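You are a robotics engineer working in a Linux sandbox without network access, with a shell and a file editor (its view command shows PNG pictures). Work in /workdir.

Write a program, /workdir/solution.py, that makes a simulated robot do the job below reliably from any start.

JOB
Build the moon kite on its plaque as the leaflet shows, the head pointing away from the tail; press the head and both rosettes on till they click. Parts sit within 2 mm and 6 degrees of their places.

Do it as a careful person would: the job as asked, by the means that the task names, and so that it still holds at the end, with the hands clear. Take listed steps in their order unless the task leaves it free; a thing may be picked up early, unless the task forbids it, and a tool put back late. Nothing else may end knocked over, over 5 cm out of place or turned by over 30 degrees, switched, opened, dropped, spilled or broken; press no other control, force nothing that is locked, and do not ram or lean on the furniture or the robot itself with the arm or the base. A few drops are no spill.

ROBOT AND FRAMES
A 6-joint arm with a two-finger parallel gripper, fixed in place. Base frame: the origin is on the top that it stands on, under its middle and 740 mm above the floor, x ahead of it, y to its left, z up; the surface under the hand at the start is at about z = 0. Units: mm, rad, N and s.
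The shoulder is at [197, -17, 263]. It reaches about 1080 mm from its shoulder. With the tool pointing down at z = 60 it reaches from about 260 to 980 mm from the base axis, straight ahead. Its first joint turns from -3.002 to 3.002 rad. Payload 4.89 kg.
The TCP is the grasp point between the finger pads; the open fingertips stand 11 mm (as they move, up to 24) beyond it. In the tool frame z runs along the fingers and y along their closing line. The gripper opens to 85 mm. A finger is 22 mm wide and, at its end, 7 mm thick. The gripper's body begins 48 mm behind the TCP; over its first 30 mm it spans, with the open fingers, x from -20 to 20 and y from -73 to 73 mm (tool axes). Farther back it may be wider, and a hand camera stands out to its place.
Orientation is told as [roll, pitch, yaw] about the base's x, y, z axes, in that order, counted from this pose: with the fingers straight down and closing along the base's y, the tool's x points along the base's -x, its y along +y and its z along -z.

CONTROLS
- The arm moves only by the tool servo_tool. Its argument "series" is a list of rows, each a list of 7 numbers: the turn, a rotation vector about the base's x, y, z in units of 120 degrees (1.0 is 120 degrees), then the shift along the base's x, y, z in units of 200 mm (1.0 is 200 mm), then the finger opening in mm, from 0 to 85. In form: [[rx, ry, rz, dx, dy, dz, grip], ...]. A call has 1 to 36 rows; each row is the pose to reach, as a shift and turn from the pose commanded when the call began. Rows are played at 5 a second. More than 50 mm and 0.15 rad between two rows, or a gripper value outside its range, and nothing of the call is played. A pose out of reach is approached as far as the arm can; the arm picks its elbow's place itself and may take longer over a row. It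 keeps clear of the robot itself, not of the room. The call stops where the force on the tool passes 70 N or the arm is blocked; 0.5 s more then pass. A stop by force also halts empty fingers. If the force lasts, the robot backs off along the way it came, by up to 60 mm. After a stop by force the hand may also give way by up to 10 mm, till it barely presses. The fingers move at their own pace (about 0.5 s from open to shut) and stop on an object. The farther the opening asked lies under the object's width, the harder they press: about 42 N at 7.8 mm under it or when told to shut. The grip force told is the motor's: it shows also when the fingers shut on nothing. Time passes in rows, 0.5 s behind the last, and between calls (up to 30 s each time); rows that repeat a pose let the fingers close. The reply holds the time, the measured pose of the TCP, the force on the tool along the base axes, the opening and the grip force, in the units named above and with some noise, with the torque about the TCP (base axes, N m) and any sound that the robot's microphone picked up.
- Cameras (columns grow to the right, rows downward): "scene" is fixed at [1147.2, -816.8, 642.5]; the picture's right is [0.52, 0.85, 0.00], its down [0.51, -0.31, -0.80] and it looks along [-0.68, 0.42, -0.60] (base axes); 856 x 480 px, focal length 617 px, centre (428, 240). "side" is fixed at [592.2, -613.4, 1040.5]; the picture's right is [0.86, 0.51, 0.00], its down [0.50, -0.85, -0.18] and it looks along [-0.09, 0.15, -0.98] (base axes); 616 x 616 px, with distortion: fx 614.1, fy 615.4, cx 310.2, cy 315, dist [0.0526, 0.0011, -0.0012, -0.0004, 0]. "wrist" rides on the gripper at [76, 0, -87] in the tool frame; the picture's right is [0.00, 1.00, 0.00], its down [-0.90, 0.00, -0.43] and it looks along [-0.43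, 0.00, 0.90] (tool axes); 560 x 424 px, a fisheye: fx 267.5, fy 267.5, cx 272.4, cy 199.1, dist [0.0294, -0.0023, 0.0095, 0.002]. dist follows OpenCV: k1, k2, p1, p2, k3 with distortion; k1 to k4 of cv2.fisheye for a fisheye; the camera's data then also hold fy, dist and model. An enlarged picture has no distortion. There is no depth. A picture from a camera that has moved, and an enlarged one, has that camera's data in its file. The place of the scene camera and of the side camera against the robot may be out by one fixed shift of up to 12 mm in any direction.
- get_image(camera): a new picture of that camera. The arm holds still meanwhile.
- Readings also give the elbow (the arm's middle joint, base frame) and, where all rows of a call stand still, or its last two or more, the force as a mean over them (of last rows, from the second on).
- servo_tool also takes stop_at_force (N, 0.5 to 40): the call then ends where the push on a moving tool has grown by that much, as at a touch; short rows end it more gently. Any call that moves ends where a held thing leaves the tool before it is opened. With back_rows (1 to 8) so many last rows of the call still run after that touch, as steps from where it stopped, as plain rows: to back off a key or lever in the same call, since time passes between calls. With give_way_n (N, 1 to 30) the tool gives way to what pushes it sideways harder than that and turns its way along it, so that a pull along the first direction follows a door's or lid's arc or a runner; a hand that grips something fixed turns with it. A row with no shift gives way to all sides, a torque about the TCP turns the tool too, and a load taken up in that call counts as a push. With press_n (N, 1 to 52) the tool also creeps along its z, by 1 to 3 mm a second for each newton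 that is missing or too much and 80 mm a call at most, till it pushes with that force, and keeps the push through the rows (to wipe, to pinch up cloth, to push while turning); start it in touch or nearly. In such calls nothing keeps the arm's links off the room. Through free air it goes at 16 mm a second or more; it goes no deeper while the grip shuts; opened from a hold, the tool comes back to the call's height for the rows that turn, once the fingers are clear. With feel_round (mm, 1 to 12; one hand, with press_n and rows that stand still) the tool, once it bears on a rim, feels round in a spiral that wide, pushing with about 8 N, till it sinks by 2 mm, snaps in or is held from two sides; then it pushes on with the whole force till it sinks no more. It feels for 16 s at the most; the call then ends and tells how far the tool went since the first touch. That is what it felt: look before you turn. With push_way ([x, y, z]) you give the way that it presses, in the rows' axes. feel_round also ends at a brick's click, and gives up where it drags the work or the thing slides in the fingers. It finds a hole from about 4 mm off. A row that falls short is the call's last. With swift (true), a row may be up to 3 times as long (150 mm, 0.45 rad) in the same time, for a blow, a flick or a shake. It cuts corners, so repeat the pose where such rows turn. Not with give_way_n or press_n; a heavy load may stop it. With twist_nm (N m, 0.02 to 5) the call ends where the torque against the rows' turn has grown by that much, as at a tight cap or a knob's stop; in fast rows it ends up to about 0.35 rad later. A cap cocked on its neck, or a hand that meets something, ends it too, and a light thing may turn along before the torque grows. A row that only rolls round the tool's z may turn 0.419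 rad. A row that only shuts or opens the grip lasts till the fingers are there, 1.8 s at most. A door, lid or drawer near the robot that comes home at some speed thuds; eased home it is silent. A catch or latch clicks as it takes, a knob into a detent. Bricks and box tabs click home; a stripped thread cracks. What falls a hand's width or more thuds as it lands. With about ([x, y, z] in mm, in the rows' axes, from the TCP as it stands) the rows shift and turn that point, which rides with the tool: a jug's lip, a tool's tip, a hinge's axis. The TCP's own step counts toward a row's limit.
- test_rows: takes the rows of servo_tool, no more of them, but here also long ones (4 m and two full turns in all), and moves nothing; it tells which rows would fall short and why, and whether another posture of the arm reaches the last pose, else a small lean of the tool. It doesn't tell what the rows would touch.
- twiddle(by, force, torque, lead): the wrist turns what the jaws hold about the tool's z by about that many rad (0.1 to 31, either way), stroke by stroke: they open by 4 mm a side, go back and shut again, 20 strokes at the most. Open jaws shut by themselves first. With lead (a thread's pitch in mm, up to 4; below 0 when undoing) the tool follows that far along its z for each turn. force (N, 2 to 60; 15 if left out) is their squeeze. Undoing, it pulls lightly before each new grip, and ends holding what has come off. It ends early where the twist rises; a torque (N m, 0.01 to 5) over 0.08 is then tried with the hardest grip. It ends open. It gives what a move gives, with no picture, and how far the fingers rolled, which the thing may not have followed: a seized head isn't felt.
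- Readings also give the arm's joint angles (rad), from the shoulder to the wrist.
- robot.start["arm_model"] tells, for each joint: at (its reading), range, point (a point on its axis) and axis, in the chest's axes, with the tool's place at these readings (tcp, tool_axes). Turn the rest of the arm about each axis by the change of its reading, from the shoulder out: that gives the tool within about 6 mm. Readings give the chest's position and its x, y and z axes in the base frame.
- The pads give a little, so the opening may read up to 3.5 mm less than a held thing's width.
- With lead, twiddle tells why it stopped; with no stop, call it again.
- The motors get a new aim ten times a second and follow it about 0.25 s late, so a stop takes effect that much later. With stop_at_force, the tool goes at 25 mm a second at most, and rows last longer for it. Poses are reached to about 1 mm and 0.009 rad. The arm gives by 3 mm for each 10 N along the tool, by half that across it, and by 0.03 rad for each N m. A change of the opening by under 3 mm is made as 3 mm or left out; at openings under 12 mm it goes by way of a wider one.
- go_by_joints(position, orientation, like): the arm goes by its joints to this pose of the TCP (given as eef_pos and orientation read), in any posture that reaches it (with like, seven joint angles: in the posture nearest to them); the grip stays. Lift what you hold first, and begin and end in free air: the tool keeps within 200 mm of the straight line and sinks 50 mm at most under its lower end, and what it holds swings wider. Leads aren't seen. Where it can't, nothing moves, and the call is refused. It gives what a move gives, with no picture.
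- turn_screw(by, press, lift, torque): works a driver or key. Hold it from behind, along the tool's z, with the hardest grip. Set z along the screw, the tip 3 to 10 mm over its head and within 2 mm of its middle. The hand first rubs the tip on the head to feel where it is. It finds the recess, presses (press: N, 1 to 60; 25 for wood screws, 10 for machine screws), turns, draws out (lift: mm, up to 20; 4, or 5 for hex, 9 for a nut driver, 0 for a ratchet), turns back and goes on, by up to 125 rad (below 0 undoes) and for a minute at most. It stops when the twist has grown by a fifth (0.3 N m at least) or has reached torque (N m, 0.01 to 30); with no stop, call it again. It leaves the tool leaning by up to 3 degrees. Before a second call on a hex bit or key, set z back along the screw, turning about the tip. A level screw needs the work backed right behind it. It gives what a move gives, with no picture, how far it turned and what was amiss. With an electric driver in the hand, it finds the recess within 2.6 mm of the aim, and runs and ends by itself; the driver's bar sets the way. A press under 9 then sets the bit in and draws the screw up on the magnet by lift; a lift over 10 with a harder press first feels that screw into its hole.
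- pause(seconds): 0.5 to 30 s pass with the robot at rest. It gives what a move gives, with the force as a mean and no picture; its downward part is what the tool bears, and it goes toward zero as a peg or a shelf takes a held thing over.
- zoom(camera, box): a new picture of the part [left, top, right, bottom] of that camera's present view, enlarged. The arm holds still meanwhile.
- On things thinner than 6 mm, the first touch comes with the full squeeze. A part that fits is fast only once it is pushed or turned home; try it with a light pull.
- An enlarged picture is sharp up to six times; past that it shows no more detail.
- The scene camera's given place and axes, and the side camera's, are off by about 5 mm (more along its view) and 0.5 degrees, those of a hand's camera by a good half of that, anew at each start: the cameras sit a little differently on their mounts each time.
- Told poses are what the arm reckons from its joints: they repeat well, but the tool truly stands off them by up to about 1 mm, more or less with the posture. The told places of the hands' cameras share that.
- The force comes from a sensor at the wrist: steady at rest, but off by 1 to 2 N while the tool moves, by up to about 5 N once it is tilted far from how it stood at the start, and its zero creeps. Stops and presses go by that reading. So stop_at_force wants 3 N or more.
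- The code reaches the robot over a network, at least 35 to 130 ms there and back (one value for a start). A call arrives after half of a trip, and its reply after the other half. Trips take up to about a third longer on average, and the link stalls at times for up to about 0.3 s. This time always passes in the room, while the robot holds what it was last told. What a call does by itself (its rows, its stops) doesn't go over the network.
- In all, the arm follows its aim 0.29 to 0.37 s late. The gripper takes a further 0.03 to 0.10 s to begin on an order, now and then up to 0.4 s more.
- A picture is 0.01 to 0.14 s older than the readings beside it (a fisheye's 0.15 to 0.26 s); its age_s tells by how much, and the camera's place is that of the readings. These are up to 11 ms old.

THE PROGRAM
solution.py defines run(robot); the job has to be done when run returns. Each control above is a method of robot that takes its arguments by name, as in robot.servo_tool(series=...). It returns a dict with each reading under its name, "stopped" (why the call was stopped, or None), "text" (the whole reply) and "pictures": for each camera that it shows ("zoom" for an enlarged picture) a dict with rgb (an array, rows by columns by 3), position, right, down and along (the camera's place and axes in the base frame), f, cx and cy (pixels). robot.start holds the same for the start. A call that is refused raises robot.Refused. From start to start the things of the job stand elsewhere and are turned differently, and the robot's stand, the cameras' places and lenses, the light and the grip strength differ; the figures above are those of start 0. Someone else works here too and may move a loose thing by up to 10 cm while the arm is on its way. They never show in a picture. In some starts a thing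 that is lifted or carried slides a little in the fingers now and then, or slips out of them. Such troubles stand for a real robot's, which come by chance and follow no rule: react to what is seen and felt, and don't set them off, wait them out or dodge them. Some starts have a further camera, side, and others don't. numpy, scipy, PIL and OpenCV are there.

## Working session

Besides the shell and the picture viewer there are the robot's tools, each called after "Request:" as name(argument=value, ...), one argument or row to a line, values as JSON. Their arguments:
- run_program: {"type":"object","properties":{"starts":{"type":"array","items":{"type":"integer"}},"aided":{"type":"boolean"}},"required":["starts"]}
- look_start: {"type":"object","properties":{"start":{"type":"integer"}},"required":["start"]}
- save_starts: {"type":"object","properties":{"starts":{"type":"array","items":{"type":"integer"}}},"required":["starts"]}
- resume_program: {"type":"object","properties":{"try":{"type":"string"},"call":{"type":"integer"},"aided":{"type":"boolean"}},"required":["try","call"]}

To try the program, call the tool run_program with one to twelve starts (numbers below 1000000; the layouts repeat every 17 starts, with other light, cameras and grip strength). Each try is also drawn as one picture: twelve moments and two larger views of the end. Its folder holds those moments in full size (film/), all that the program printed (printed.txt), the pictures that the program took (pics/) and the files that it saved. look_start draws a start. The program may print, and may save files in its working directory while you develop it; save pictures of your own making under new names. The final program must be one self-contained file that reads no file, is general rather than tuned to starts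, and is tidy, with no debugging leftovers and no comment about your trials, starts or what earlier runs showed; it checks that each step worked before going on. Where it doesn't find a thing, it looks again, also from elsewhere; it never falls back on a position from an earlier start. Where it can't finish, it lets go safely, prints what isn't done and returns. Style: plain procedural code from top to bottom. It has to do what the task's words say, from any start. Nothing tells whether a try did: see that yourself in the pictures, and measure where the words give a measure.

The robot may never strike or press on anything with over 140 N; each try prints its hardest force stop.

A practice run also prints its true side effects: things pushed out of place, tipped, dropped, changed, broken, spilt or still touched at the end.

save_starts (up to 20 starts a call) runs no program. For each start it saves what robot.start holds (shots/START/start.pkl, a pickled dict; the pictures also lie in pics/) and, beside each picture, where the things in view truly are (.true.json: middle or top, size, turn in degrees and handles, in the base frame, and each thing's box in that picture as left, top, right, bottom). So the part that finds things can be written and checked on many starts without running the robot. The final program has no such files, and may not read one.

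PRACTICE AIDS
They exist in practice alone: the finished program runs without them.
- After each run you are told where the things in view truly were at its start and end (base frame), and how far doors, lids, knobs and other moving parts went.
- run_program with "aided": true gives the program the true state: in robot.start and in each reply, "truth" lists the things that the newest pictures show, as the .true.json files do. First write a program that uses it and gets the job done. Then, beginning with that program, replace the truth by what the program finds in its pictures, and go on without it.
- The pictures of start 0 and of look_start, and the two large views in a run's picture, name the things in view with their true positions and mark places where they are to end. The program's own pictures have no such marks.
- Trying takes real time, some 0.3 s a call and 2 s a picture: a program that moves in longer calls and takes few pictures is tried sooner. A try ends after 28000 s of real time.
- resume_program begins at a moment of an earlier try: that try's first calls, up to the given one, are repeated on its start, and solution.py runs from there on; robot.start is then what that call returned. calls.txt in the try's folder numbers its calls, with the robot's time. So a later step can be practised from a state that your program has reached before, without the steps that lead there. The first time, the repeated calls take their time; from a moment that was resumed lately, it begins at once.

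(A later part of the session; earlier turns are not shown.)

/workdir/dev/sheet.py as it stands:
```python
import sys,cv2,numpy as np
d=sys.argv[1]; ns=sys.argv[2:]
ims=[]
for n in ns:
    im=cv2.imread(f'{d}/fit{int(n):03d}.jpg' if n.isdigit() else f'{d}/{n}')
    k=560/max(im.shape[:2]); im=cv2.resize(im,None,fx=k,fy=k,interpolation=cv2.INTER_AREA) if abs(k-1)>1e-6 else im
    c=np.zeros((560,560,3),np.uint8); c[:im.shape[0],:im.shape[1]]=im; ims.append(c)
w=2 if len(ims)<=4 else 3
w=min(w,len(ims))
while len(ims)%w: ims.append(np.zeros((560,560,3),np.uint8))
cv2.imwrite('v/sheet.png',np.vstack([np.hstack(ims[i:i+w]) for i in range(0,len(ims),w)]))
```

Request:
run_program(
  starts=[5,6,7,8,9,10],
)

```text
start 5: the program ran to its end; ended at 297 s after 207 calls; force stops 0; side effects: none; picture: runs/010_start5/film.png
truly, at the start (base frame, mm): kite plaque middle [501.0, -319.0, 26.0], turned -175.0 degrees; crescent tail middle [224.0, -238.0, 21.0], turned 6.0 degrees; kite wing middle [230.0, -366.0, 21.0], turned -2.0 degrees; humming bow middle [740.0, -387.0, 21.0], turned 2.0 degrees; waist piece middle [740.0, -317.0, 21.0], turned 92.0 degrees; rosette middle [664.0, -230.0, 7.0], turned 44.0 degrees; rosette middle [668.0, -315.0, 7.0], turned 157.0 degrees; kite head middle [808.0, -112.0, 7.0], turned 4.0 degrees; leaflet middle [514.0, 18.0, 133.0], turned -3.0 degrees
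truly, at the end (base frame, mm): kite plaque middle [501.0, -319.0, 26.0], turned -175.0 degrees; crescent tail middle [495.0, -260.0, 33.0], turned -175.0 degrees; kite wing middle [503.0, -343.0, 33.0], turned -175.0 degrees; humming bow middle [508.0, -394.0, 33.0], turned -174.0 degrees; waist piece middle [497.0, -288.0, 39.0], turned 5.0 degrees; rosette middle [502.0, -337.0, 49.0], turned 45.0 degrees; rosette middle [493.0, -239.0, 49.0], turned 157.0 degrees; kite head middle [509.0, -411.0, 43.0], turned -174.0 degrees; leaflet middle [514.0, 18.0, 133.0], turned -3.0 degrees
The kite is built.
n: fetch 8, put_on False 1, descents 7, survey 1, press_home 0, snaps 3, stops 2, leant 0 {' snap'}

start 6: the program ran to its end; ended at 294 s after 219 calls; force stops 0; side effects: none; picture: runs/010_start6/film.png
truly, at the start (base frame, mm): kite plaque middle [549.0, -370.0, 26.0], turned -7.0 degrees; crescent tail middle [286.0, -291.0, 21.0], turned -5.0 degrees; kite wing middle [280.0, -416.0, 21.0], turned -2.0 degrees; humming bow middle [790.0, -437.0, 21.0], turned 2.0 degrees; waist piece middle [790.0, -367.0, 21.0], turned 92.0 degrees; rosette middle [860.0, -289.0, 7.0], turned 127.0 degrees; rosette middle [902.0, -184.0, 7.0], turned -21.0 degrees; kite head middle [784.0, -211.0, 7.0], turned -126.0 degrees
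truly, at the end (base frame, mm): kite plaque middle [549.0, -370.0, 26.0], turned -7.0 degrees; crescent tail middle [542.0, -428.0, 33.0], turned -8.0 degrees; kite wing middle [552.0, -346.0, 33.0], turned -8.0 degrees; humming bow middle [559.0, -296.0, 33.0], turned -7.0 degrees; waist piece middle [545.0, -400.0, 39.0], turned 173.0 degrees; rosette middle [539.0, -449.0, 49.0], turned 135.0 degrees; rosette middle [551.0, -352.0, 49.0], turned -22.0 degrees; kite head middle [561.0, -278.0, 43.0], turned -7.0 degrees; leaflet middle [600.0, -58.0, 133.0], turned -3.0 degrees
The kite is built.
n: fetch 9, put_on False 2, descents 8, survey 1, press_home 1, snaps 3, stops 4, leant 0 {' snap'}

start 7: the program ran to its end; ended at 286 s after 207 calls; force stops 0; side effects: none; picture: runs/010_start7/film.png
truly, at the start (base frame, mm): kite plaque middle [545.0, -276.0, 26.0], turned 10.0 degrees; crescent tail middle [275.0, -250.0, 21.0], turned 7.0 degrees; kite wing middle [280.0, -366.0, 21.0], turned -2.0 degrees; humming bow middle [790.0, -387.0, 21.0], turned 2.0 degrees; waist piece middle [790.0, -317.0, 21.0], turned 92.0 degrees; rosette middle [492.0, -498.0, 7.0], turned 96.0 degrees; rosette middle [929.0, -315.0, 7.0], turned 157.0 degrees; kite head middle [789.0, -442.0, 7.0], turned 163.0 degrees
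truly, at the end (base frame, mm): kite plaque middle [545.0, -276.0, 26.0], turned 10.0 degrees; crescent tail middle [556.0, -334.0, 33.0], turned 11.0 degrees; kite wing middle [541.0, -253.0, 33.0], turned 10.0 degrees; humming bow middle [532.0, -202.0, 33.0], turned 10.0 degrees; waist piece middle [551.0, -307.0, 39.0], turned 10.0 degrees; rosette middle [560.0, -355.0, 49.0], turned 99.0 degrees; rosette middle [542.0, -259.0, 49.0], turned 157.0 degrees; kite head middle [529.0, -185.0, 43.0], turned 10.0 degrees; leaflet middle [632.0, 0.0, 133.0], turned -5.0 degrees
The kite is built.
n: fetch 8, put_on False 1, descents 7, survey 2, press_home 0, snaps 3, stops 2, leant 0 {' snap'}

start 8: the program ran to its end; ended at 247 s after 189 calls; force stops 0; side effects: none; picture: runs/010_start8/film.png
truly, at the start (base frame, mm): kite plaque middle [548.0, -279.0, 26.0], turned 3.0 degrees; crescent tail middle [281.0, -237.0, 21.0], turned 8.0 degrees; kite wing middle [280.0, -366.0, 21.0], turned -2.0 degrees; humming bow middle [790.0, -387.0, 21.0], turned 2.0 degrees; waist piece middle [790.0, -317.0, 21.0], turned 92.0 degrees; rosette middle [762.0, -483.0, 7.0], turned 98.0 degrees; rosette middle [431.0, -457.0, 7.0], turned 92.0 degrees; kite head middle [791.0, -178.0, 7.0], turned 76.0 degrees; leaflet middle [482.0, 4.0, 133.0], turned -2.0 degrees
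truly, at the end (base frame, mm): kite plaque middle [548.0, -279.0, 26.0], turned 3.0 degrees; crescent tail middle [551.0, -337.0, 33.0], turned 3.0 degrees; kite wing middle [548.0, -255.0, 33.0], turned 3.0 degrees; humming bow middle [545.0, -204.0, 33.0], turned 3.0 degrees; waist piece middle [550.0, -310.0, 39.0], turned 3.0 degrees; rosette middle [548.0, -261.0, 49.0], turned 98.0 degrees; rosette middle [552.0, -359.0, 49.0], turned 92.0 degrees; kite head middle [544.0, -186.0, 43.0], turned 3.0 degrees; leaflet middle [482.0, 4.0, 133.0], turned -2.0 degrees
The kite is built.
n: fetch 7, put_on False 0, descents 8, survey 1, press_home 0, snaps 3, stops 2, leant 0 {' snap'}

start 9: the program ran to its end; ended at 230 s after 180 calls; force stops 0; side effects: none; picture: runs/010_start9/film.png
truly, at the start (base frame, mm): kite plaque middle [530.0, -249.0, 26.0], turned -3.0 degrees; crescent tail middle [279.0, -211.0, 21.0], turned 3.0 degrees; kite wing middle [280.0, -316.0, 21.0], turned -2.0 degrees; humming bow middle [790.0, -337.0, 21.0], turned 2.0 degrees; waist piece middle [790.0, -267.0, 21.0], turned 92.0 degrees; rosette middle [773.0, -169.0, 7.0], turned -134.0 degrees; rosette middle [673.0, -455.0, 7.0], turned 117.0 degrees; kite head middle [701.0, -148.0, 7.0], turned -2.0 degrees; leaflet middle [530.0, 51.0, 133.0], turned -2.0 degrees
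truly, at the end (base frame, mm): kite plaque middle [530.0, -249.0, 26.0], turned -3.0 degrees; crescent tail middle [528.0, -307.0, 33.0], turned -3.0 degrees; kite wing middle [532.0, -225.0, 33.0], turned -3.0 degrees; humming bow middle [534.0, -174.0, 33.0], turned -3.0 degrees; waist piece middle [529.0, -280.0, 39.0], turned 177.0 degrees; rosette middle [526.0, -329.0, 49.0], turned -134.0 degrees; rosette middle [531.0, -231.0, 49.0], turned 118.0 degrees; kite head middle [535.0, -156.0, 43.0], turned -3.0 degrees; leaflet middle [530.0, 51.0, 133.0], turned -2.0 degrees
The kite is built.
n: fetch 7, put_on False 0, descents 7, survey 1, press_home 0, snaps 3, stops 1, leant 0 {' snap'}

start 10: the program ran to its end; ended at 309 s after 232 calls; force stops 0; side effects: none; picture: runs/010_start10/film.png
truly, at the start (base frame, mm): kite plaque middle [562.0, -309.0, 26.0], turned -1.0 degrees; crescent tail middle [283.0, -312.0, 21.0], turned 5.0 degrees; kite wing middle [280.0, -416.0, 21.0], turned -2.0 degrees; humming bow middle [790.0, -437.0, 21.0], turned 2.0 degrees; waist piece middle [790.0, -367.0, 21.0], turned 92.0 degrees; rosette middle [540.0, -479.0, 7.0], turned 59.0 degrees; rosette middle [679.0, -569.0, 7.0], turned -1.0 degrees; kite head middle [740.0, -298.0, 7.0], turned 155.0 degrees; leaflet middle [518.0, -23.0, 133.0], turned -3.0 degrees
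truly, at the end (base frame, mm): kite plaque middle [562.0, -309.0, 26.0], turned -1.0 degrees; crescent tail middle [560.0, -368.0, 33.0], turned -1.0 degrees; kite wing middle [563.0, -286.0, 33.0], turned -1.0 degrees; humming bow middle [564.0, -234.0, 33.0], turned -1.0 degrees; waist piece middle [561.0, -341.0, 39.0], turned 179.0 degrees; rosette middle [560.0, -389.0, 49.0], turned 60.0 degrees; rosette middle [562.0, -291.0, 49.0], turned -1.0 degrees; kite head middle [564.0, -217.0, 43.0], turned -1.0 degrees; leaflet middle [518.0, -23.0, 133.0], turned -3.0 degrees
The kite is built.
n: fetch 8, put_on False 0, descents 9, survey 1, press_home 1, snaps 3, stops 3, leant 0 {' snap'}
```

```bash
cd /workdir && cat > dev/ev.sh <<'EOF'
#!/bin/bash
# short story of a run
for d in "$@"; do echo "=== $d"; grep -E "^> fetch|^< (fetch|put_on|inspect|grasp False|examine None|line_up False|see_in_hand False|track_plaque False)|STOP|heard|^> (press_home|survey|set_down|rescue|stand_up)" $d/log.txt | cut -c1-${W:-210}; done
EOF
chmod +x dev/ev.sh; dev/ev.sh runs/010_start{5,6,7,10}
```

```text
=== runs/010_start5
> survey
> fetch tail (0, -80, 36)
  c24 servo_tool 4  t36 [226.5, -260.7, 83.4] [-0.002, -0.004, 0.119] F [0.0, -0.1, -0.1] STOP stopped in row 4: the held thing left the tool; the commanded pose is  g 36.1 0.0 
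< fetch (226.37 -260.47 23.76 | 0.00 0.00 6.74) cpu 1.1
< line_up False cpu 0.0
< put_on False cpu 0.0
> fetch tail (0, -80, 36)
< fetch (228.30 -261.61 23.94 | 0.00 0.00 12.39) cpu 1.1
< put_on True cpu 0.2
< inspect (494.00 -239.09 35.94 | 0.31 -0.09 -174.24) cpu 0.1
> fetch wing (0, 18, 36)
< fetch (230.31 -372.79 23.90 | 0.00 0.00 -1.63) cpu 0.8
< put_on True cpu 0.3
< inspect (502.84 -337.19 36.34 | -1.66 -0.26 -174.07) cpu 0.1
> fetch waist (0, -31, 42)
< fetch (740.56 -316.82 23.47 | 0.00 0.00 2.32) cpu 1.0
< put_on True cpu 0.2
< inspect (497.81 -288.24 41.88 | -0.07 -0.02 -84.42) cpu 0.1
> fetch rosette (0, -80, 56)
< fetch (668.36 -314.87 13.81 | 0.00 0.00 -0.00) cpu 0.3
  c118 servo_tool 4  t171 [499.8, -239.5, 71.9] [0.0, 0.387, 0.0] F [-1.7, 2.8, 8.9]  g 23.6 42.3 heard: snap
< put_on True cpu 0.2
< inspect (493.42 -239.91 56.13 | -0.06 0.05 -174.25) cpu 0.1
> fetch rosette (0, 18, 56)
< fetch (664.82 -229.60 13.54 | 0.00 0.00 0.00) cpu 0.3
  c140 servo_tool 4  t197 [502.6, -337.3, 69.1] [0.0, 0.002, -0.258] F [-1.3, 2.6, 6.8]  g 23.6 42.6 heard: snap
< put_on True cpu 0.2
< inspect (502.55 -337.43 56.13 | -0.01 -0.05 -174.27) cpu 0.1
> fetch bow (0, 84, 36)
< fetch (740.72 -378.07 23.61 | 0.00 0.00 2.28) cpu 0.9
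< put_on True cpu 0.3
< inspect (509.62 -402.60 36.27 | 0.35 0.06 -174.19) cpu 0.1
> fetch head (0, 84, 50)
< fetch (808.59 -120.87 13.61 | 0.00 0.00 4.25) cpu 1.3
  c194 servo_tool 9 {'stop_at_force': 8} t281 [508.8, -402.7, 69.7] [-0.007, 0.005, 1.887] F [-0.2, -0.1, 2.0] STOP stopped in row 7: the force on the tool changed by as much as was aske g 27.7 42.5 
  c200 servo_tool 4  t289 [508.9, -402.7, 62.7] [-0.007, 0.005, 1.887] F [-2.1, 3.3, 14.7]  g 27.7 42.2 heard: snap
< put_on True cpu 0.2
< inspect (509.32 -403.25 49.55 | 0.03 -0.39 -173.92) cpu 0.1
=== runs/010_start6
> survey
> fetch tail (0, -80, 36)
  c24 servo_tool 4  t37 [283.8, -312.7, 82.8] [0.0, 0.002, -0.084] F [0.1, 0.3, -0.4] STOP stopped in row 4: the held thing left the tool; the commanded pose is  g 36.0 0.1 
< fetch (283.95 -312.48 23.76 | 0.00 0.00 -4.97) cpu 1.1
< line_up False cpu 0.0
< put_on False cpu 0.0
> fetch tail (0, -80, 36)
< fetch (283.83 -311.96 23.89 | 0.00 0.00 -4.43) cpu 1.1
< put_on True cpu 0.2
< inspect (539.17 -449.51 36.03 | 0.23 -0.18 -7.59) cpu 0.1
> fetch wing (0, 18, 36)
< fetch (279.72 -422.60 23.85 | 0.00 0.00 -1.95) cpu 0.8
< put_on True cpu 0.2
< inspect (551.37 -352.38 36.59 | -2.31 -0.25 -7.48) cpu 0.1
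> fetch waist (0, -31, 42)
< fetch (790.04 -367.66 23.67 | 0.00 0.00 1.99) cpu 0.9
< put_on True cpu 0.2
< inspect (545.43 -400.58 42.03 | -0.28 0.12 82.54) cpu 0.1
> fetch rosette (0, -80, 56)
< fetch (860.12 -289.81 13.59 | 0.00 0.00 -0.00) cpu 0.3
  c102 servo_tool 16  t139 [662.5, -388.6, 88.9] [0.002, 0.002, -0.264] F [0.4, 0.0, 0.1] STOP stopped in row 10: the held thing left the tool; the commanded pose is g 11.6 0.0 
< line_up False cpu 0.0
< put_on False cpu 0.0
> fetch rosette (0, -80, 56)
< fetch (684.30 -373.63 13.25 | 0.00 0.00 -0.00) cpu 0.5
  c122 servo_tool 4  t164 [538.6, -449.6, 68.8] [0.0, 0.004, -0.264] F [-3.9, 3.9, 13.5]  g 23.5 36.9 heard: snap
< put_on True cpu 0.2
< inspect (538.47 -449.79 56.28 | -0.04 0.04 -7.35) cpu 0.1
> fetch rosette (0, 18, 56)
< fetch (902.07 -185.23 13.55 | 0.00 0.00 0.00) cpu 0.3
  c145 servo_tool 4  t193 [551.3, -352.5, 69.5] [0.002, 0.0, -0.002] F [-2.0, 2.9, 9.0]  g 23.5 37.2 heard: snap
< put_on True cpu 0.2
< inspect (551.16 -352.80 55.92 | 0.08 -0.07 -7.34) cpu 0.1
> fetch bow (0, 84, 36)
< fetch (789.90 -428.66 24.01 | 0.00 0.00 1.97) cpu 1.1
< put_on True cpu 0.2
< inspect (559.94 -287.20 36.56 | 0.62 -0.05 -7.42) cpu 0.1
> fetch head (0, 84, 50)
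< fetch (777.15 -206.61 13.56 | 0.00 0.00 -126.21) cpu 1.1
  c191 servo_tool 9 {'stop_at_force': 8} t258 [562.0, -283.7, 72.0] [0.007, 0.249, 1.035] F [-1.7, 1.1, 1.9] STOP stopped in row 7: the force on the tool changed by as much as was aske g 27.5 37.5 
< put_on True cpu 0.3
< inspect (560.01 -287.08 54.55 | -1.13 -0.26 -7.26) cpu 0.1
> press_home (0, 84, 50)
  c207 servo_tool 7 {'stop_at_force': 8} t278 [560.1, -287.6, 78.2] [-0.002, 0.002, 1.035] F [0.1, 0.2, 2.2] STOP stopped in row 7: the force on the tool changed by as much as was aske g 0.0 27.8 
  c213 servo_tool 4  t287 [560.8, -287.9, 72.8] [-0.003, 0.004, 1.035] F [-4.9, 3.2, 25.0]  g 0.0 27.4 heard: snap
< inspect (559.92 -287.13 49.75 | -0.96 -0.01 -7.51) cpu 0.1
=== runs/010_start7
> survey
> fetch tail (0, -80, 36)
< fetch (276.71 -270.51 23.90 | 0.00 0.00 7.18) cpu 1.1
  c26 servo_tool 13  t40 [400.1, -307.5, 82.6] [0.0, 0.003, 0.148] F [0.0, 0.4, -0.4] STOP stopped in row 6: the held thing left the tool; the commanded pose is  g 36.0 0.1 
< line_up False cpu 0.0
< put_on False cpu 0.0
> fetch tail (0, -80, 36)
< examine None cpu 0.8
< examine None cpu 0.0
< examine None cpu 0.1
< examine None cpu 0.1
> survey
< fetch (361.30 -272.79 24.93 | 0.00 0.00 18.14) cpu 3.0
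< put_on True cpu 0.3
< inspect (558.53 -355.14 36.10 | 0.50 -0.03 10.55) cpu 0.1
> fetch wing (0, 18, 36)
< fetch (278.88 -371.48 23.85 | 0.00 0.00 -1.99) cpu 0.8
< put_on True cpu 0.2
< inspect (540.50 -258.94 36.24 | -1.85 -0.30 10.47) cpu 0.1
> fetch waist (0, -31, 42)
< fetch (788.82 -317.37 24.17 | 0.00 0.00 1.95) cpu 0.9
< put_on True cpu 0.2
< inspect (549.60 -306.47 42.06 | 0.15 0.05 100.23) cpu 0.1
> fetch rosette (0, -80, 56)
< fetch (490.93 -497.43 13.61 | 0.00 0.00 0.00) cpu 0.3
  c126 servo_tool 4  t174 [558.5, -354.5, 68.9] [-0.002, 0.002, -0.787] F [-4.6, 4.0, 12.6]  g 23.6 42.0 heard: snap
< put_on True cpu 0.2
< inspect (557.96 -354.72 55.94 | -0.03 0.04 10.30) cpu 0.1
> fetch rosette (0, 18, 56)
< fetch (928.11 -315.27 13.42 | 0.00 0.00 0.00) cpu 0.3
  c149 servo_tool 4  t204 [539.4, -257.7, 70.2] [0.003, -0.142, -0.264] F [-3.4, 1.1, 8.2]  g 23.6 41.7 heard: snap
< put_on True cpu 0.2
< inspect (540.52 -258.68 56.17 | 0.17 -0.00 10.31) cpu 0.1
> fetch bow (0, 84, 36)
< fetch (788.80 -378.50 24.09 | 0.00 0.00 1.92) cpu 0.9
< put_on True cpu 0.2
< inspect (529.25 -193.61 36.38 | 0.75 0.06 10.11) cpu 0.1
> fetch head (0, 84, 50)
< fetch (790.22 -433.58 13.72 | 0.00 0.00 163.41) cpu 1.0
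  c195 servo_tool 9 {'stop_at_force': 8} t272 [529.5, -193.8, 68.5] [0.003, -0.007, 1.956] F [-0.1, -0.1, -0.7] STOP stopped in row 7: the force on the tool changed by as much as was aske g 27.6 41.5 
  c200 servo_tool 4  t278 [529.4, -193.7, 63.0] [0.003, -0.007, 1.956] F [-2.7, 2.0, 10.9]  g 27.6 41.8 heard: snap
< put_on True cpu 0.2
< inspect (529.77 -193.97 49.70 | -0.46 0.47 10.41) cpu 0.1
=== runs/010_start10
> survey
> fetch tail (0, -80, 36)
< fetch (284.14 -332.64 23.53 | 0.00 0.00 5.02) cpu 1.0
< put_on True cpu 0.2
< inspect (558.07 -388.79 35.66 | 0.38 -0.18 -1.27) cpu 0.1
> fetch wing (0, 18, 36)
< fetch (278.85 -421.49 23.95 | 0.00 0.00 -1.89) cpu 0.7
< put_on True cpu 0.2
< inspect (560.56 -291.45 35.99 | -1.20 -0.28 -1.12) cpu 0.1
> fetch waist (0, -31, 42)
< fetch (788.43 -367.32 23.43 | 0.00 0.00 2.02) cpu 0.9
< put_on True cpu 0.2
< inspect (559.98 -340.95 42.12 | 0.18 -0.26 88.67) cpu 0.1
> fetch rosette (0, -80, 56)
< fetch (538.43 -478.48 12.94 | 0.00 0.00 0.00) cpu 0.3
  c101 servo_tool 4  t139 [558.8, -388.9, 68.7] [0.003, -0.002, -0.785] F [-5.3, 3.1, 13.0]  g 23.8 46.9 heard: snap
< put_on True cpu 0.2
< inspect (558.25 -388.69 56.08 | 0.02 0.04 -1.27) cpu 0.1
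> fetch rosette (0, 18, 56)
< fetch (677.47 -568.85 12.77 | 0.00 0.00 0.00) cpu 0.3
  c124 servo_tool 4  t167 [561.2, -290.9, 68.6] [-0.004, 0.0, -0.52] F [-3.7, 2.8, 9.5]  g 23.8 46.7 heard: snap
< put_on True cpu 0.2
< inspect (560.53 -291.10 55.99 | 0.15 -0.09 -1.28) cpu 0.1
> fetch bow (0, 84, 36)
< fetch (788.53 -428.51 23.79 | 0.00 0.00 1.94) cpu 1.0
< put_on True cpu 0.2
< inspect (562.41 -225.09 36.64 | 0.58 0.20 -1.24) cpu 0.1
> fetch head (0, 84, 50)
< fetch (742.86 -290.80 13.25 | 0.00 0.00 155.01) cpu 1.1
  c171 servo_tool 9 {'stop_at_force': 8} t233 [563.2, -224.8, 70.3] [-0.007, 0.0, -2.004] F [-1.1, 1.1, 2.1] STOP stopped in row 6: the force on the tool changed by as much as was aske g 27.7 46.9 
< put_on True cpu 0.3
< inspect (562.91 -224.14 54.72 | -0.15 0.10 -1.44) cpu 0.1
> fetch head (0, 84, 50)
< fetch (562.19 -224.44 54.73 | 0.00 0.00 -1.07) cpu 1.0
< track_plaque False cpu 0.4
< track_plaque False cpu 0.4
  c204 servo_tool 9 {'stop_at_force': 8} t273 [562.8, -225.6, 69.8] [0.005, 0.017, -1.178] F [-0.6, -0.5, 2.9] STOP stopped in row 7: the force on the tool changed by as much as was aske g 27.7 46.8 
< put_on True cpu 1.2
< inspect (562.21 -224.55 54.62 | -0.36 -0.34 -0.62) cpu 0.1
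> press_home (0, 84, 50)
  c220 servo_tool 7 {'stop_at_force': 8} t293 [562.1, -224.6, 77.5] [-0.004, 0.0, -1.18] F [-0.5, -0.3, 1.0] STOP stopped in row 7: the force on the tool changed by as much as was aske g 0.0 36.9 
  c226 servo_tool 4  t302 [562.4, -225.0, 72.1] [-0.004, 0.0, -1.179] F [-7.7, 4.5, 24.9]  g 0.0 36.3 heard: snap
< inspect (562.20 -224.65 49.83 | 0.06 -0.40 -0.60) cpu 0.2
```

```bash
cd /workdir && sed -n '/c26 /,/< fetch (361/p' runs/010_start7/log.txt | cut -c1-260; ls runs/010_start7/pics | head -40; sed -n '/c171 /,/> fetch head/p' runs/010_start10/log.txt | cut -c1-220
```

```text
  c26 servo_tool 13  t40 [400.1, -307.5, 82.6] [0.0, 0.003, 0.148] F [0.0, 0.4, -0.4] STOP stopped in row 6: the held thing left the tool; the commanded pose is  g 36.0 0.1 
< line_up False cpu 0.0
< put_on False cpu 0.0
> fetch tail (0, -80, 36)
> sightings tail
< sightings ['(224.17 -113.96 24.00 | 0.00 0.00 -12.00)', '(-87.05 333.42 24.00 | 0.00 0.00 128.00)', '(406.37 305.92 24.00 | 0.00 0.00 -156.00)'] cpu 0.7
> examine tail (0, -80, 36)
  c27 servo_tool 1  t42 [399.9, -307.3, 91.7] [0.0, 0.002, 0.148] F [-0.3, 0.1, -0.9]  g 85.2 0.0 
  c28 servo_tool 3  t44 [399.9, -307.0, 114.8] [0.0, 0.002, 0.148] F [0.1, 0.2, -0.8]  g 85.2 0.1 
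  c29 zoom {'camera': 'wrist', 'box': [171, 33, 413, 314]}
  fit#4 tail (361.25 -272.62 24.57 | 0.07 -1.41 18.03) share 0.90 d [ 4.75  1.87 -5.43  0.09 -1.41  2.03] f437
  c30 get_image {'camera': 'wrist'}
  fit#5 tail (370.10 -268.50 21.26 | 3.17 1.33 23.05) share 0.12 d [ 1.63  1.05 -8.74  3.18  1.31 -0.98] f268
  fit#6 tail (360.95 -272.97 25.04 | 0.39 -1.07 17.90) share 0.19 d [-8.64 -1.9  19.04  0.37 -1.08 -2.09] f268
  fit#7 tail (360.97 -273.00 25.21 | 0.23 -1.00 17.92) share 0.19 d [-2.9  -1.69  1.21  0.22 -1.   -2.08] f268
  fit#8 tail (347.58 -278.47 38.46 | -20.46 0.53 8.94) share 0.13 d [  0.91  -0.44   2.46 -20.44   1.08  -2.94] f268
  fit#9 tail (347.80 -278.93 41.67 | -15.88 -14.11 8.88) share 0.10 d [  4.     0.99  -6.33 -16.18 -13.59  -5.04] f268
< examine None cpu 0.8
> examine tail (0, -80, 36)
< examine None cpu 0.0
> examine tail (0, -80, 36)
< examine None cpu 0.1
> examine tail (0, -80, 36)
< examine None cpu 0.1
> survey
  c31 servo_tool 17  t49 [543.8, -276.4, 334.8] [-0.002, -0.005, 1.738] F [-0.7, 0.1, -0.3]  g 85.2 0.1 
  c32 get_image {'camera': 'wrist'}
  c33 servo_tool 18  t54 [543.7, -276.4, 334.8] [0.001, -0.002, -0.059] F [-0.2, 0.2, 0.1]  g 85.2 0.1 
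  c34 get_image {'camera': 'wrist'}
  c35 servo_tool 20  t58 [543.7, -276.5, 334.9] [0.0, 0.002, -2.061] F [-0.3, -0.1, 0.2]  g 85.2 0.1 
  c36 get_image {'camera': 'wrist'}
  c37 get_image {'camera': 'scene'}
  c38 get_image {'camera': 'side'}
< survey None cpu 0.1
> sightings tail
< sightings ['(367.59 -269.32 24.00 | 0.00 0.00 24.00)', '(226.67 -104.26 24.00 | 0.00 0.00 -8.00)', '(-89.55 335.92 24.00 | 0.00 0.00 128.00)'] cpu 0.8
> examine tail (0, -80, 36)
  c39 servo_tool 24  t65 [368.3, -269.6, 109.4] [0.002, -0.001, 0.414] F [0.2, -0.1, 0.0]  g 85.2 0.1 
  c40 zoom {'camera': 'wrist', 'box': [171, 33, 413, 314]}
  fit#10 tail (361.45 -272.80 24.63 | 0.47 -1.17 18.13) share 0.93 d [-4.19  1.79  0.63  0.45 -1.18 -1.87] f437
  c41 servo_tool 4  t67 [361.3, -273.2, 71.7] [0.0, -0.001, 0.314] F [-0.1, 0.0, 0.2]  g 62.0 0.0 
  c42 zoom {'camera': 'wrist', 'box': [206, 33, 420, 326]}
  fit#11 tail (361.30 -272.79 24.93 | 0.23 -1.15 18.14) share 0.88 d [ 2.31  0.61  0.3   0.25 -1.14  2.14] f412
< examine ['(361.30 -272.79 24.93 | 0.00 0.00 18.14)', [[0, -0.4, 0, 47.6], 0.0]] cpu 0.3
> grasp tail ((0, -0.4, 0, 47.6), np.float64(0.0))
  c43 servo_tool 1  t68 [361.3, -273.4, 56.0] [0.002, -0.001, 0.314] F [0.2, 0.0, 0.3]  g 62.0 0.1 
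  c44 servo_tool 5 {'stop_at_force': 5} t70 [361.3, -273.4, 40.0] [0.002, -0.001, 0.314] F [0.2, -0.1, 0.3]  g 62.0 0.0 
  c45 servo_tool 3  t72 [361.3, -273.3, 40.0] [0.002, -0.001, 0.314] F [0.1, -0.2, 0.5]  g 47.6 42.0 
  c46 servo_tool 4  t73 [361.2, -273.2, 82.6] [0.002, -0.001, 0.314] F [0.2, 0.4, -0.3]  g 47.6 41.9 
< grasp True cpu 0.0
< fetch (361.30 -272.79 24.93 | 0.00 0.00 18.14) cpu 3.0
000_scene.json
000_scene.png
000_side.json
000_side.png
000_wrist.json
000_wrist.png
002_scene.json
002_scene.png
003_side.json
003_side.png
006_wrist.json
006_wrist.png
008_wrist.json
008_wrist.png
011_wrist.json
011_wrist.png
012_scene.json
012_scene.png
013_side.json
013_side.png
014_zoom.json
014_zoom.png
016_zoom.json
016_zoom.png
019_zoom.json
019_zoom.png
021_zoom.json
021_zoom.png
024_zoom.json
024_zoom.png
035_zoom.json
035_zoom.png
036_wrist.json
036_wrist.png
039_wrist.json
039_wrist.png
041_wrist.json
041_wrist.png
044_wrist.json
044_wrist.png
  c171 servo_tool 9 {'stop_at_force': 8} t233 [563.2, -224.8, 70.3] [-0.007, 0.0, -2.004] F [-1.1, 1.1, 2.1] STOP stopped in row 6: the force on the tool changed by as much as was aske g 27.7 46.9 
> see_in_hand head
  c172 zoom {'camera': 'wrist', 'box': [227, 183, 314, 287]}
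  fit#48 head (562.71 -224.60 57.00 | -0.44 0.27 -0.98) share 0.60 d [-0.11 -0.19 -0.31 -0.32  0.03  0.05] f1387
< see_in_hand True cpu 0.0
> off_seat head (0, 84, 50)
< off_seat [ 0.23  0.02  7.23 -0.01  0.    0.01] cpu 0.0
> press
  c173 servo_tool 4  t235 [563.0, -224.9, 69.7] [-0.005, 0.003, -2.004] F [0.2, 3.1, 6.2]  g 27.7 46.7 
  c174 servo_tool 4  t236 [563.2, -224.7, 69.2] [-0.005, 0.003, -2.004] F [-1.5, 3.8, 11.8]  g 27.7 47.2 
  c175 servo_tool 4  t238 [563.4, -224.6, 68.7] [-0.007, 0.0, -2.004] F [-4.4, 3.3, 17.1]  g 27.7 46.2 
  c176 servo_tool 4  t239 [563.2, -224.6, 67.5] [-0.007, 0.0, -2.004] F [-5.5, 4.0, 21.1]  g 27.7 46.7 
  c177 servo_tool 4  t241 [563.2, -224.7, 67.1] [-0.007, 0.0, -2.004] F [-6.4, 4.7, 25.9]  g 27.7 47.0 
  c178 servo_tool 3  t242 [563.1, -224.7, 67.1] [-0.005, 0.004, -2.004] F [-4.4, 6.2, 26.1]  g 27.7 46.5 
  c179 servo_tool 5  t244 [563.0, -224.7, 67.2] [-0.005, 0.004, -2.004] F [1.1, 2.3, 3.1]  g 27.7 46.9 
< press None cpu 0.0
> see_in_hand head
  c180 zoom {'camera': 'wrist', 'box': [228, 183, 314, 287]}
  fit#49 head (562.59 -224.46 53.99 | -0.39 0.36 -1.07) share 0.58 d [ 0.03  0.01  0.09 -0.09  0.27 -0.11] f1389
< see_in_hand True cpu 0.1
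> off_seat head (0, 84, 50)
< off_seat [ 0.1   0.17  4.22 -0.01  0.    0.  ] cpu 0.0
  c181 servo_tool 3  t246 [563.0, -224.7, 67.4] [-0.005, 0.004, -2.004] F [-0.4, -0.1, 0.2]  g 39.8 0.1 
  c182 servo_tool 2  t247 [562.3, -225.3, 96.4] [-0.004, 0.003, -2.005] F [0.1, 0.1, -0.2]  g 39.8 0.1 
< put_on True cpu 0.3
> inspect head (0, 84, 50)
  c183 servo_tool 4  t249 [562.6, -224.5, 123.8] [0.0, 0.0, -2.003] F [-0.2, 0.2, 0.1]  g 85.0 0.1 
> track_plaque
  c184 get_image {'camera': 'wrist'}
  fit#50 plaque (560.61 -309.84 0.00 | -0.01 -0.10 -1.33) share 0.24 d [-0.01 -1.23  0.   -0.01 -0.1  -0.06] f268
< track_plaque True cpu 0.1
  c185 zoom {'camera': 'wrist', 'box': [242, 145, 305, 230]}
  fit#51 head (562.91 -224.14 54.72 | -0.15 0.10 -1.44) share 0.77 d [ 0.41  1.71  4.74 -0.14  0.2  -0.11] f1738
< inspect (562.91 -224.14 54.72 | -0.15 0.10 -1.44) cpu 0.1
> off_seat head (0, 84, 50)
< off_seat [ 0.41  1.71  4.74 -0.    0.   -0.  ] cpu 0.0
> off_seat head (0, 84, 50)
< off_seat [ 0.41  1.71  4.74 -0.    0.   -0.  ] cpu 0.0
> fetch head (0, 84, 50)
```

```bash
cd /workdir && cat dev/stat.py; python3 dev/stat.py runs/010_start*; grep -h "plaque (" runs/010_start10/log.txt | cut -c1-150
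```

```text
import sys,re
for d in sys.argv[1:]:
    L=open(d+'/log.txt').read().split('\n'); out=[]
    for i,l in enumerate(L):
        if l.startswith('< inspect') and 'None' not in l:
            for m in L[i:i+4]:
                if m.startswith('< off_seat'):
                    v=[float(x) for x in re.search(r'\[(.*)\]',m)[1].split()]; out.append('(%.1f %.1f %.1f)'%tuple(v[:3])); break
    print(d[5:],[l[12:60] for l in L if l.startswith('mount')],*out)
010_start10 ['[-0.95 -1.97 -3.29 -0.24  0.32 -0.24] plaque (56'] (-0.4 0.5 -0.1) (0.0 -0.4 0.6) (-0.4 0.0 0.3) (-0.1 0.2 0.4) (-0.1 0.1 0.4) (0.1 0.1 1.0) (0.4 1.7 4.7) (0.1 0.6 5.1) (-0.0 1.6 0.0)
010_start5 ['[-0.9  -2.13 -0.31 -0.21 -0.01 -0.21] plaque (50'] (-0.3 -0.3 0.1) (0.0 0.1 0.6) (-0.1 -0.1 -0.1) (0.1 -0.0 0.4) (0.1 -0.1 0.2) (-0.4 0.1 0.7) (0.0 0.7 -0.1)
010_start6 ['[-1.43 -0.6   2.67  0.14 -0.05 -0.1 ] plaque (54'] (0.3 0.3 -0.1) (0.2 0.3 0.8) (0.3 -0.0 0.2) (-0.2 0.1 0.3) (-0.1 0.1 0.3) (0.2 0.1 0.6) (-0.2 0.2 4.5) (-0.2 -0.0 -0.0)
010_start7 ['[-0.25  1.43  6.98 -0.03  0.15  0.14] plaque (54'] (0.3 -0.1 0.1) (-0.0 -0.2 0.6) (-0.5 -0.1 0.2) (-0.1 0.1 0.3) (-0.1 0.1 0.3) (0.2 0.2 0.7) (0.2 -0.2 0.1)
010_start8 ['[-2.09 -0.03 -3.09 -0.27 -0.05  0.19] plaque (54'] (-0.4 0.1 0.0) (0.2 0.2 0.8) (0.2 0.3 0.1) (-0.3 0.1 0.2) (-0.0 0.1 0.3) (0.2 0.2 0.8) (-0.0 0.1 -0.1)
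010_start9 ['[ 0.43 -2.19 -5.35 -0.03  0.15 -0.38] plaque (53'] (0.3 0.5 0.1) (-0.0 0.2 0.7) (-0.1 0.2 0.2) (-0.2 0.2 0.4) (-0.1 0.1 0.4) (-0.3 -0.1 0.8) (-0.1 0.5 -0.1)
  fit#1 plaque (558.77 -309.59 -2.08 | 0.31 0.06 -1.65) share 0.83 d [-0.73 -0.09 -2.08  0.32  0.05 -1.65] f427
mount error [-0.95 -1.97 -3.29 -0.24  0.32 -0.24] plaque (560.19 -308.89 0.00 | 0.00 0.00 -1.31)
  fit#4 plaque (560.16 -308.89 0.20 | 0.04 0.06 -1.30) share 0.40 d [-0.03  0.    0.2   0.04  0.06  0.01] f268
  fit#7 plaque (560.20 -309.18 -0.03 | 0.17 0.19 -1.33) share 0.55 d [ 0.04 -0.29 -0.03  0.17  0.19 -0.03] f268
  fit#11 plaque (560.17 -309.03 -0.66 | 0.15 0.03 -1.31) share 0.35 d [-0.03  0.14 -0.66  0.15  0.03  0.03] f268
  fit#14 plaque (560.08 -308.99 -0.61 | 0.06 0.08 -1.31) share 0.45 d [-0.1   0.04 -0.61  0.06  0.08  0.  ] f268
  fit#18 plaque (560.58 -309.21 -0.49 | 0.19 0.13 -1.31) share 0.33 d [ 0.5  -0.21 -0.49  0.19  0.13 -0.01] f268
  fit#21 plaque (560.56 -309.40 -0.13 | 0.17 0.22 -1.33) share 0.39 d [-0.01 -0.19 -0.13  0.17  0.22 -0.02] f268
  fit#25 plaque (560.15 -308.61 -0.40 | 0.04 0.09 -1.31) share 0.33 d [-0.43  0.78 -0.4   0.04  0.09  0.02] f268
  fit#28 plaque (560.10 -308.85 -0.20 | 0.07 0.03 -1.27) share 0.41 d [-0.04 -0.24 -0.2   0.07  0.03  0.04] f268
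  fit#32 plaque (560.23 -308.99 -0.44 | 0.16 0.03 -1.27) share 0.38 d [ 0.13 -0.13 -0.44  0.16  0.03 -0.  ] f268
  fit#35 plaque (560.17 -309.07 -0.45 | 0.12 0.04 -1.28) share 0.45 d [-0.05 -0.09 -0.45  0.12  0.04 -0.01] f268
  fit#39 plaque (560.43 -309.32 -0.60 | 0.19 0.12 -1.29) share 0.25 d [ 0.26 -0.24 -0.6   0.19  0.12 -0.  ] f268
  fit#42 plaque (560.35 -309.01 -0.70 | 0.24 0.07 -1.29) share 0.38 d [-0.09  0.3  -0.7   0.24  0.07 -0.  ] f268
  fit#46 plaque (560.65 -308.61 -0.20 | -0.02 0.01 -1.27) share 0.18 d [ 0.29  0.41 -0.2  -0.02  0.01  0.03] f268
  fit#50 plaque (560.61 -309.84 0.00 | -0.01 -0.10 -1.33) share 0.24 d [-0.01 -1.23  0.   -0.01 -0.1  -0.06] f268
  fit#54 plaque (560.31 -308.56 -0.22 | 0.01 0.01 -1.24) share 0.15 d [-0.33  1.27 -0.22  0.01  0.01  0.09] f268
  fit#55 plaque (560.79 -287.38 -0.19 | -0.03 0.02 -1.22) share 0.14 d [-3.06 10.39 -0.19 -0.03  0.02  0.11] f268
  fit#56 plaque (560.14 -308.65 -0.50 | 0.01 0.02 -1.29) share 0.37 d [-0.49  1.17 -0.5   0.01  0.02  0.04] f268
  fit#57 plaque (560.23 -308.72 -0.28 | -0.03 0.00 -1.21) share 0.16 d [ 0.09 -0.06 -0.28 -0.03  0.    0.08] f268
  fit#58 plaque (560.22 -308.77 -0.29 | -0.02 -0.00 -1.22) share 0.16 d [ 3.28 -9.05 -0.29 -0.02 -0.    0.07] f268
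  fit#62 plaque (560.20 -309.07 -0.58 | 0.09 0.01 -1.29) share 0.23 d [ 0.07 -0.42 -0.58  0.09  0.01  0.  ] f268
  fit#64 plaque (560.19 -310.09 -0.41 | 0.15 0.10 -1.30) share 0.25 d [ 0.01 -1.02 -0.41  0.15  0.1  -0.01] f268
```

```bash
cd /workdir && python3 dev/sheet.py runs/010_start10 50 47 53 54 56 57; grep -n "fit#\(4[5-9]\|5[0-9]\|6\)" runs/010_start10/log.txt | cut -c1-150
```

```text
67:  fit#6 tail (558.23 -389.19 36.35 | -0.17 0.12 -1.47) share 0.62 d [-0.03  0.04  0.05 -0.04 -0.01  0.  ] f365
399:  fit#45 head (742.86 -290.80 13.25 | 0.05 -0.14 155.01) share 0.97 d [-0.51  0.03 -0.01  0.05 -0.14 -0.99] f1442
420:  fit#46 plaque (560.65 -308.61 -0.20 | -0.02 0.01 -1.27) share 0.18 d [ 0.29  0.41 -0.2  -0.02  0.01  0.03] f268
424:  fit#47 head (561.73 -225.45 62.91 | 0.15 -0.20 -1.02) share 0.66 d [-0.33  0.19  0.25 -0.3  -0.36  0.11] f1403
433:  fit#48 head (562.71 -224.60 57.00 | -0.44 0.27 -0.98) share 0.60 d [-0.11 -0.19 -0.31 -0.32  0.03  0.05] f1387
448:  fit#49 head (562.59 -224.46 53.99 | -0.39 0.36 -1.07) share 0.58 d [ 0.03  0.01  0.09 -0.09  0.27 -0.11] f1389
459:  fit#50 plaque (560.61 -309.84 0.00 | -0.01 -0.10 -1.33) share 0.24 d [-0.01 -1.23  0.   -0.01 -0.1  -0.06] f268
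462:  fit#51 head (562.91 -224.14 54.72 | -0.15 0.10 -1.44) share 0.77 d [ 0.41  1.71  4.74 -0.14  0.2  -0.11] f1738
474:  fit#52 head (562.23 -224.44 54.76 | -0.21 -0.31 -1.09) share 0.78 d [-0.53  0.18  0.03 -0.21 -0.31 -1.09] f829
477:  fit#53 head (562.19 -224.44 54.73 | -0.15 -0.19 -1.07) share 0.73 d [-0.67  0.32 -0.03 -0.16 -0.19 -1.07] f1440
493:  fit#54 plaque (560.31 -308.56 -0.22 | 0.01 0.01 -1.24) share 0.15 d [-0.33  1.27 -0.22  0.01  0.01  0.09] f268
494:  fit#55 plaque (560.79 -287.38 -0.19 | -0.03 0.02 -1.22) share 0.14 d [-3.06 10.39 -0.19 -0.03  0.02  0.11] f268
500:  fit#56 plaque (560.14 -308.65 -0.50 | 0.01 0.02 -1.29) share 0.37 d [-0.49  1.17 -0.5   0.01  0.02  0.04] f268
508:  fit#57 plaque (560.23 -308.72 -0.28 | -0.03 0.00 -1.21) share 0.16 d [ 0.09 -0.06 -0.28 -0.03  0.    0.08] f268
509:  fit#58 plaque (560.22 -308.77 -0.29 | -0.02 -0.00 -1.22) share 0.16 d [ 3.28 -9.05 -0.29 -0.02 -0.    0.07] f268
513:  fit#59 head (561.94 -225.66 61.77 | -1.38 -0.11 -1.95) share 0.60 d [ 0.3  -0.6  -0.55 -1.31 -0.27 -0.35] f1387
522:  fit#60 head (562.40 -225.36 56.30 | -0.60 -0.06 -1.43) share 0.60 d [ 0.09 -0.06 -0.08 -0.34 -0.09  0.  ] f1402
537:  fit#61 head (562.58 -225.45 53.03 | -0.50 -0.39 -1.14) share 0.59 d [-0.05  0.05  0.13  0.28 -0.22  0.33] f1389
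548:  fit#62 plaque (560.20 -309.07 -0.58 | 0.09 0.01 -1.29) share 0.23 d [ 0.07 -0.42 -0.58  0.09  0.01  0.  ] f268
551:  fit#63 head (562.21 -224.55 54.62 | -0.36 -0.34 -0.62) share 0.76 d [ 0.09  0.62  5.07 -0.44 -0.36  0.67] f1756
573:  fit#64 plaque (560.19 -310.09 -0.41 | 0.15 0.10 -1.30) share 0.25 d [ 0.01 -1.02 -0.41  0.15  0.1  -0.01] f268
576:  fit#65 head (562.20 -224.65 49.83 | 0.06 -0.40 -0.60) share 0.81 d [-0.01  1.59  0.01 -0.1  -0.5   0.69] f1756
```

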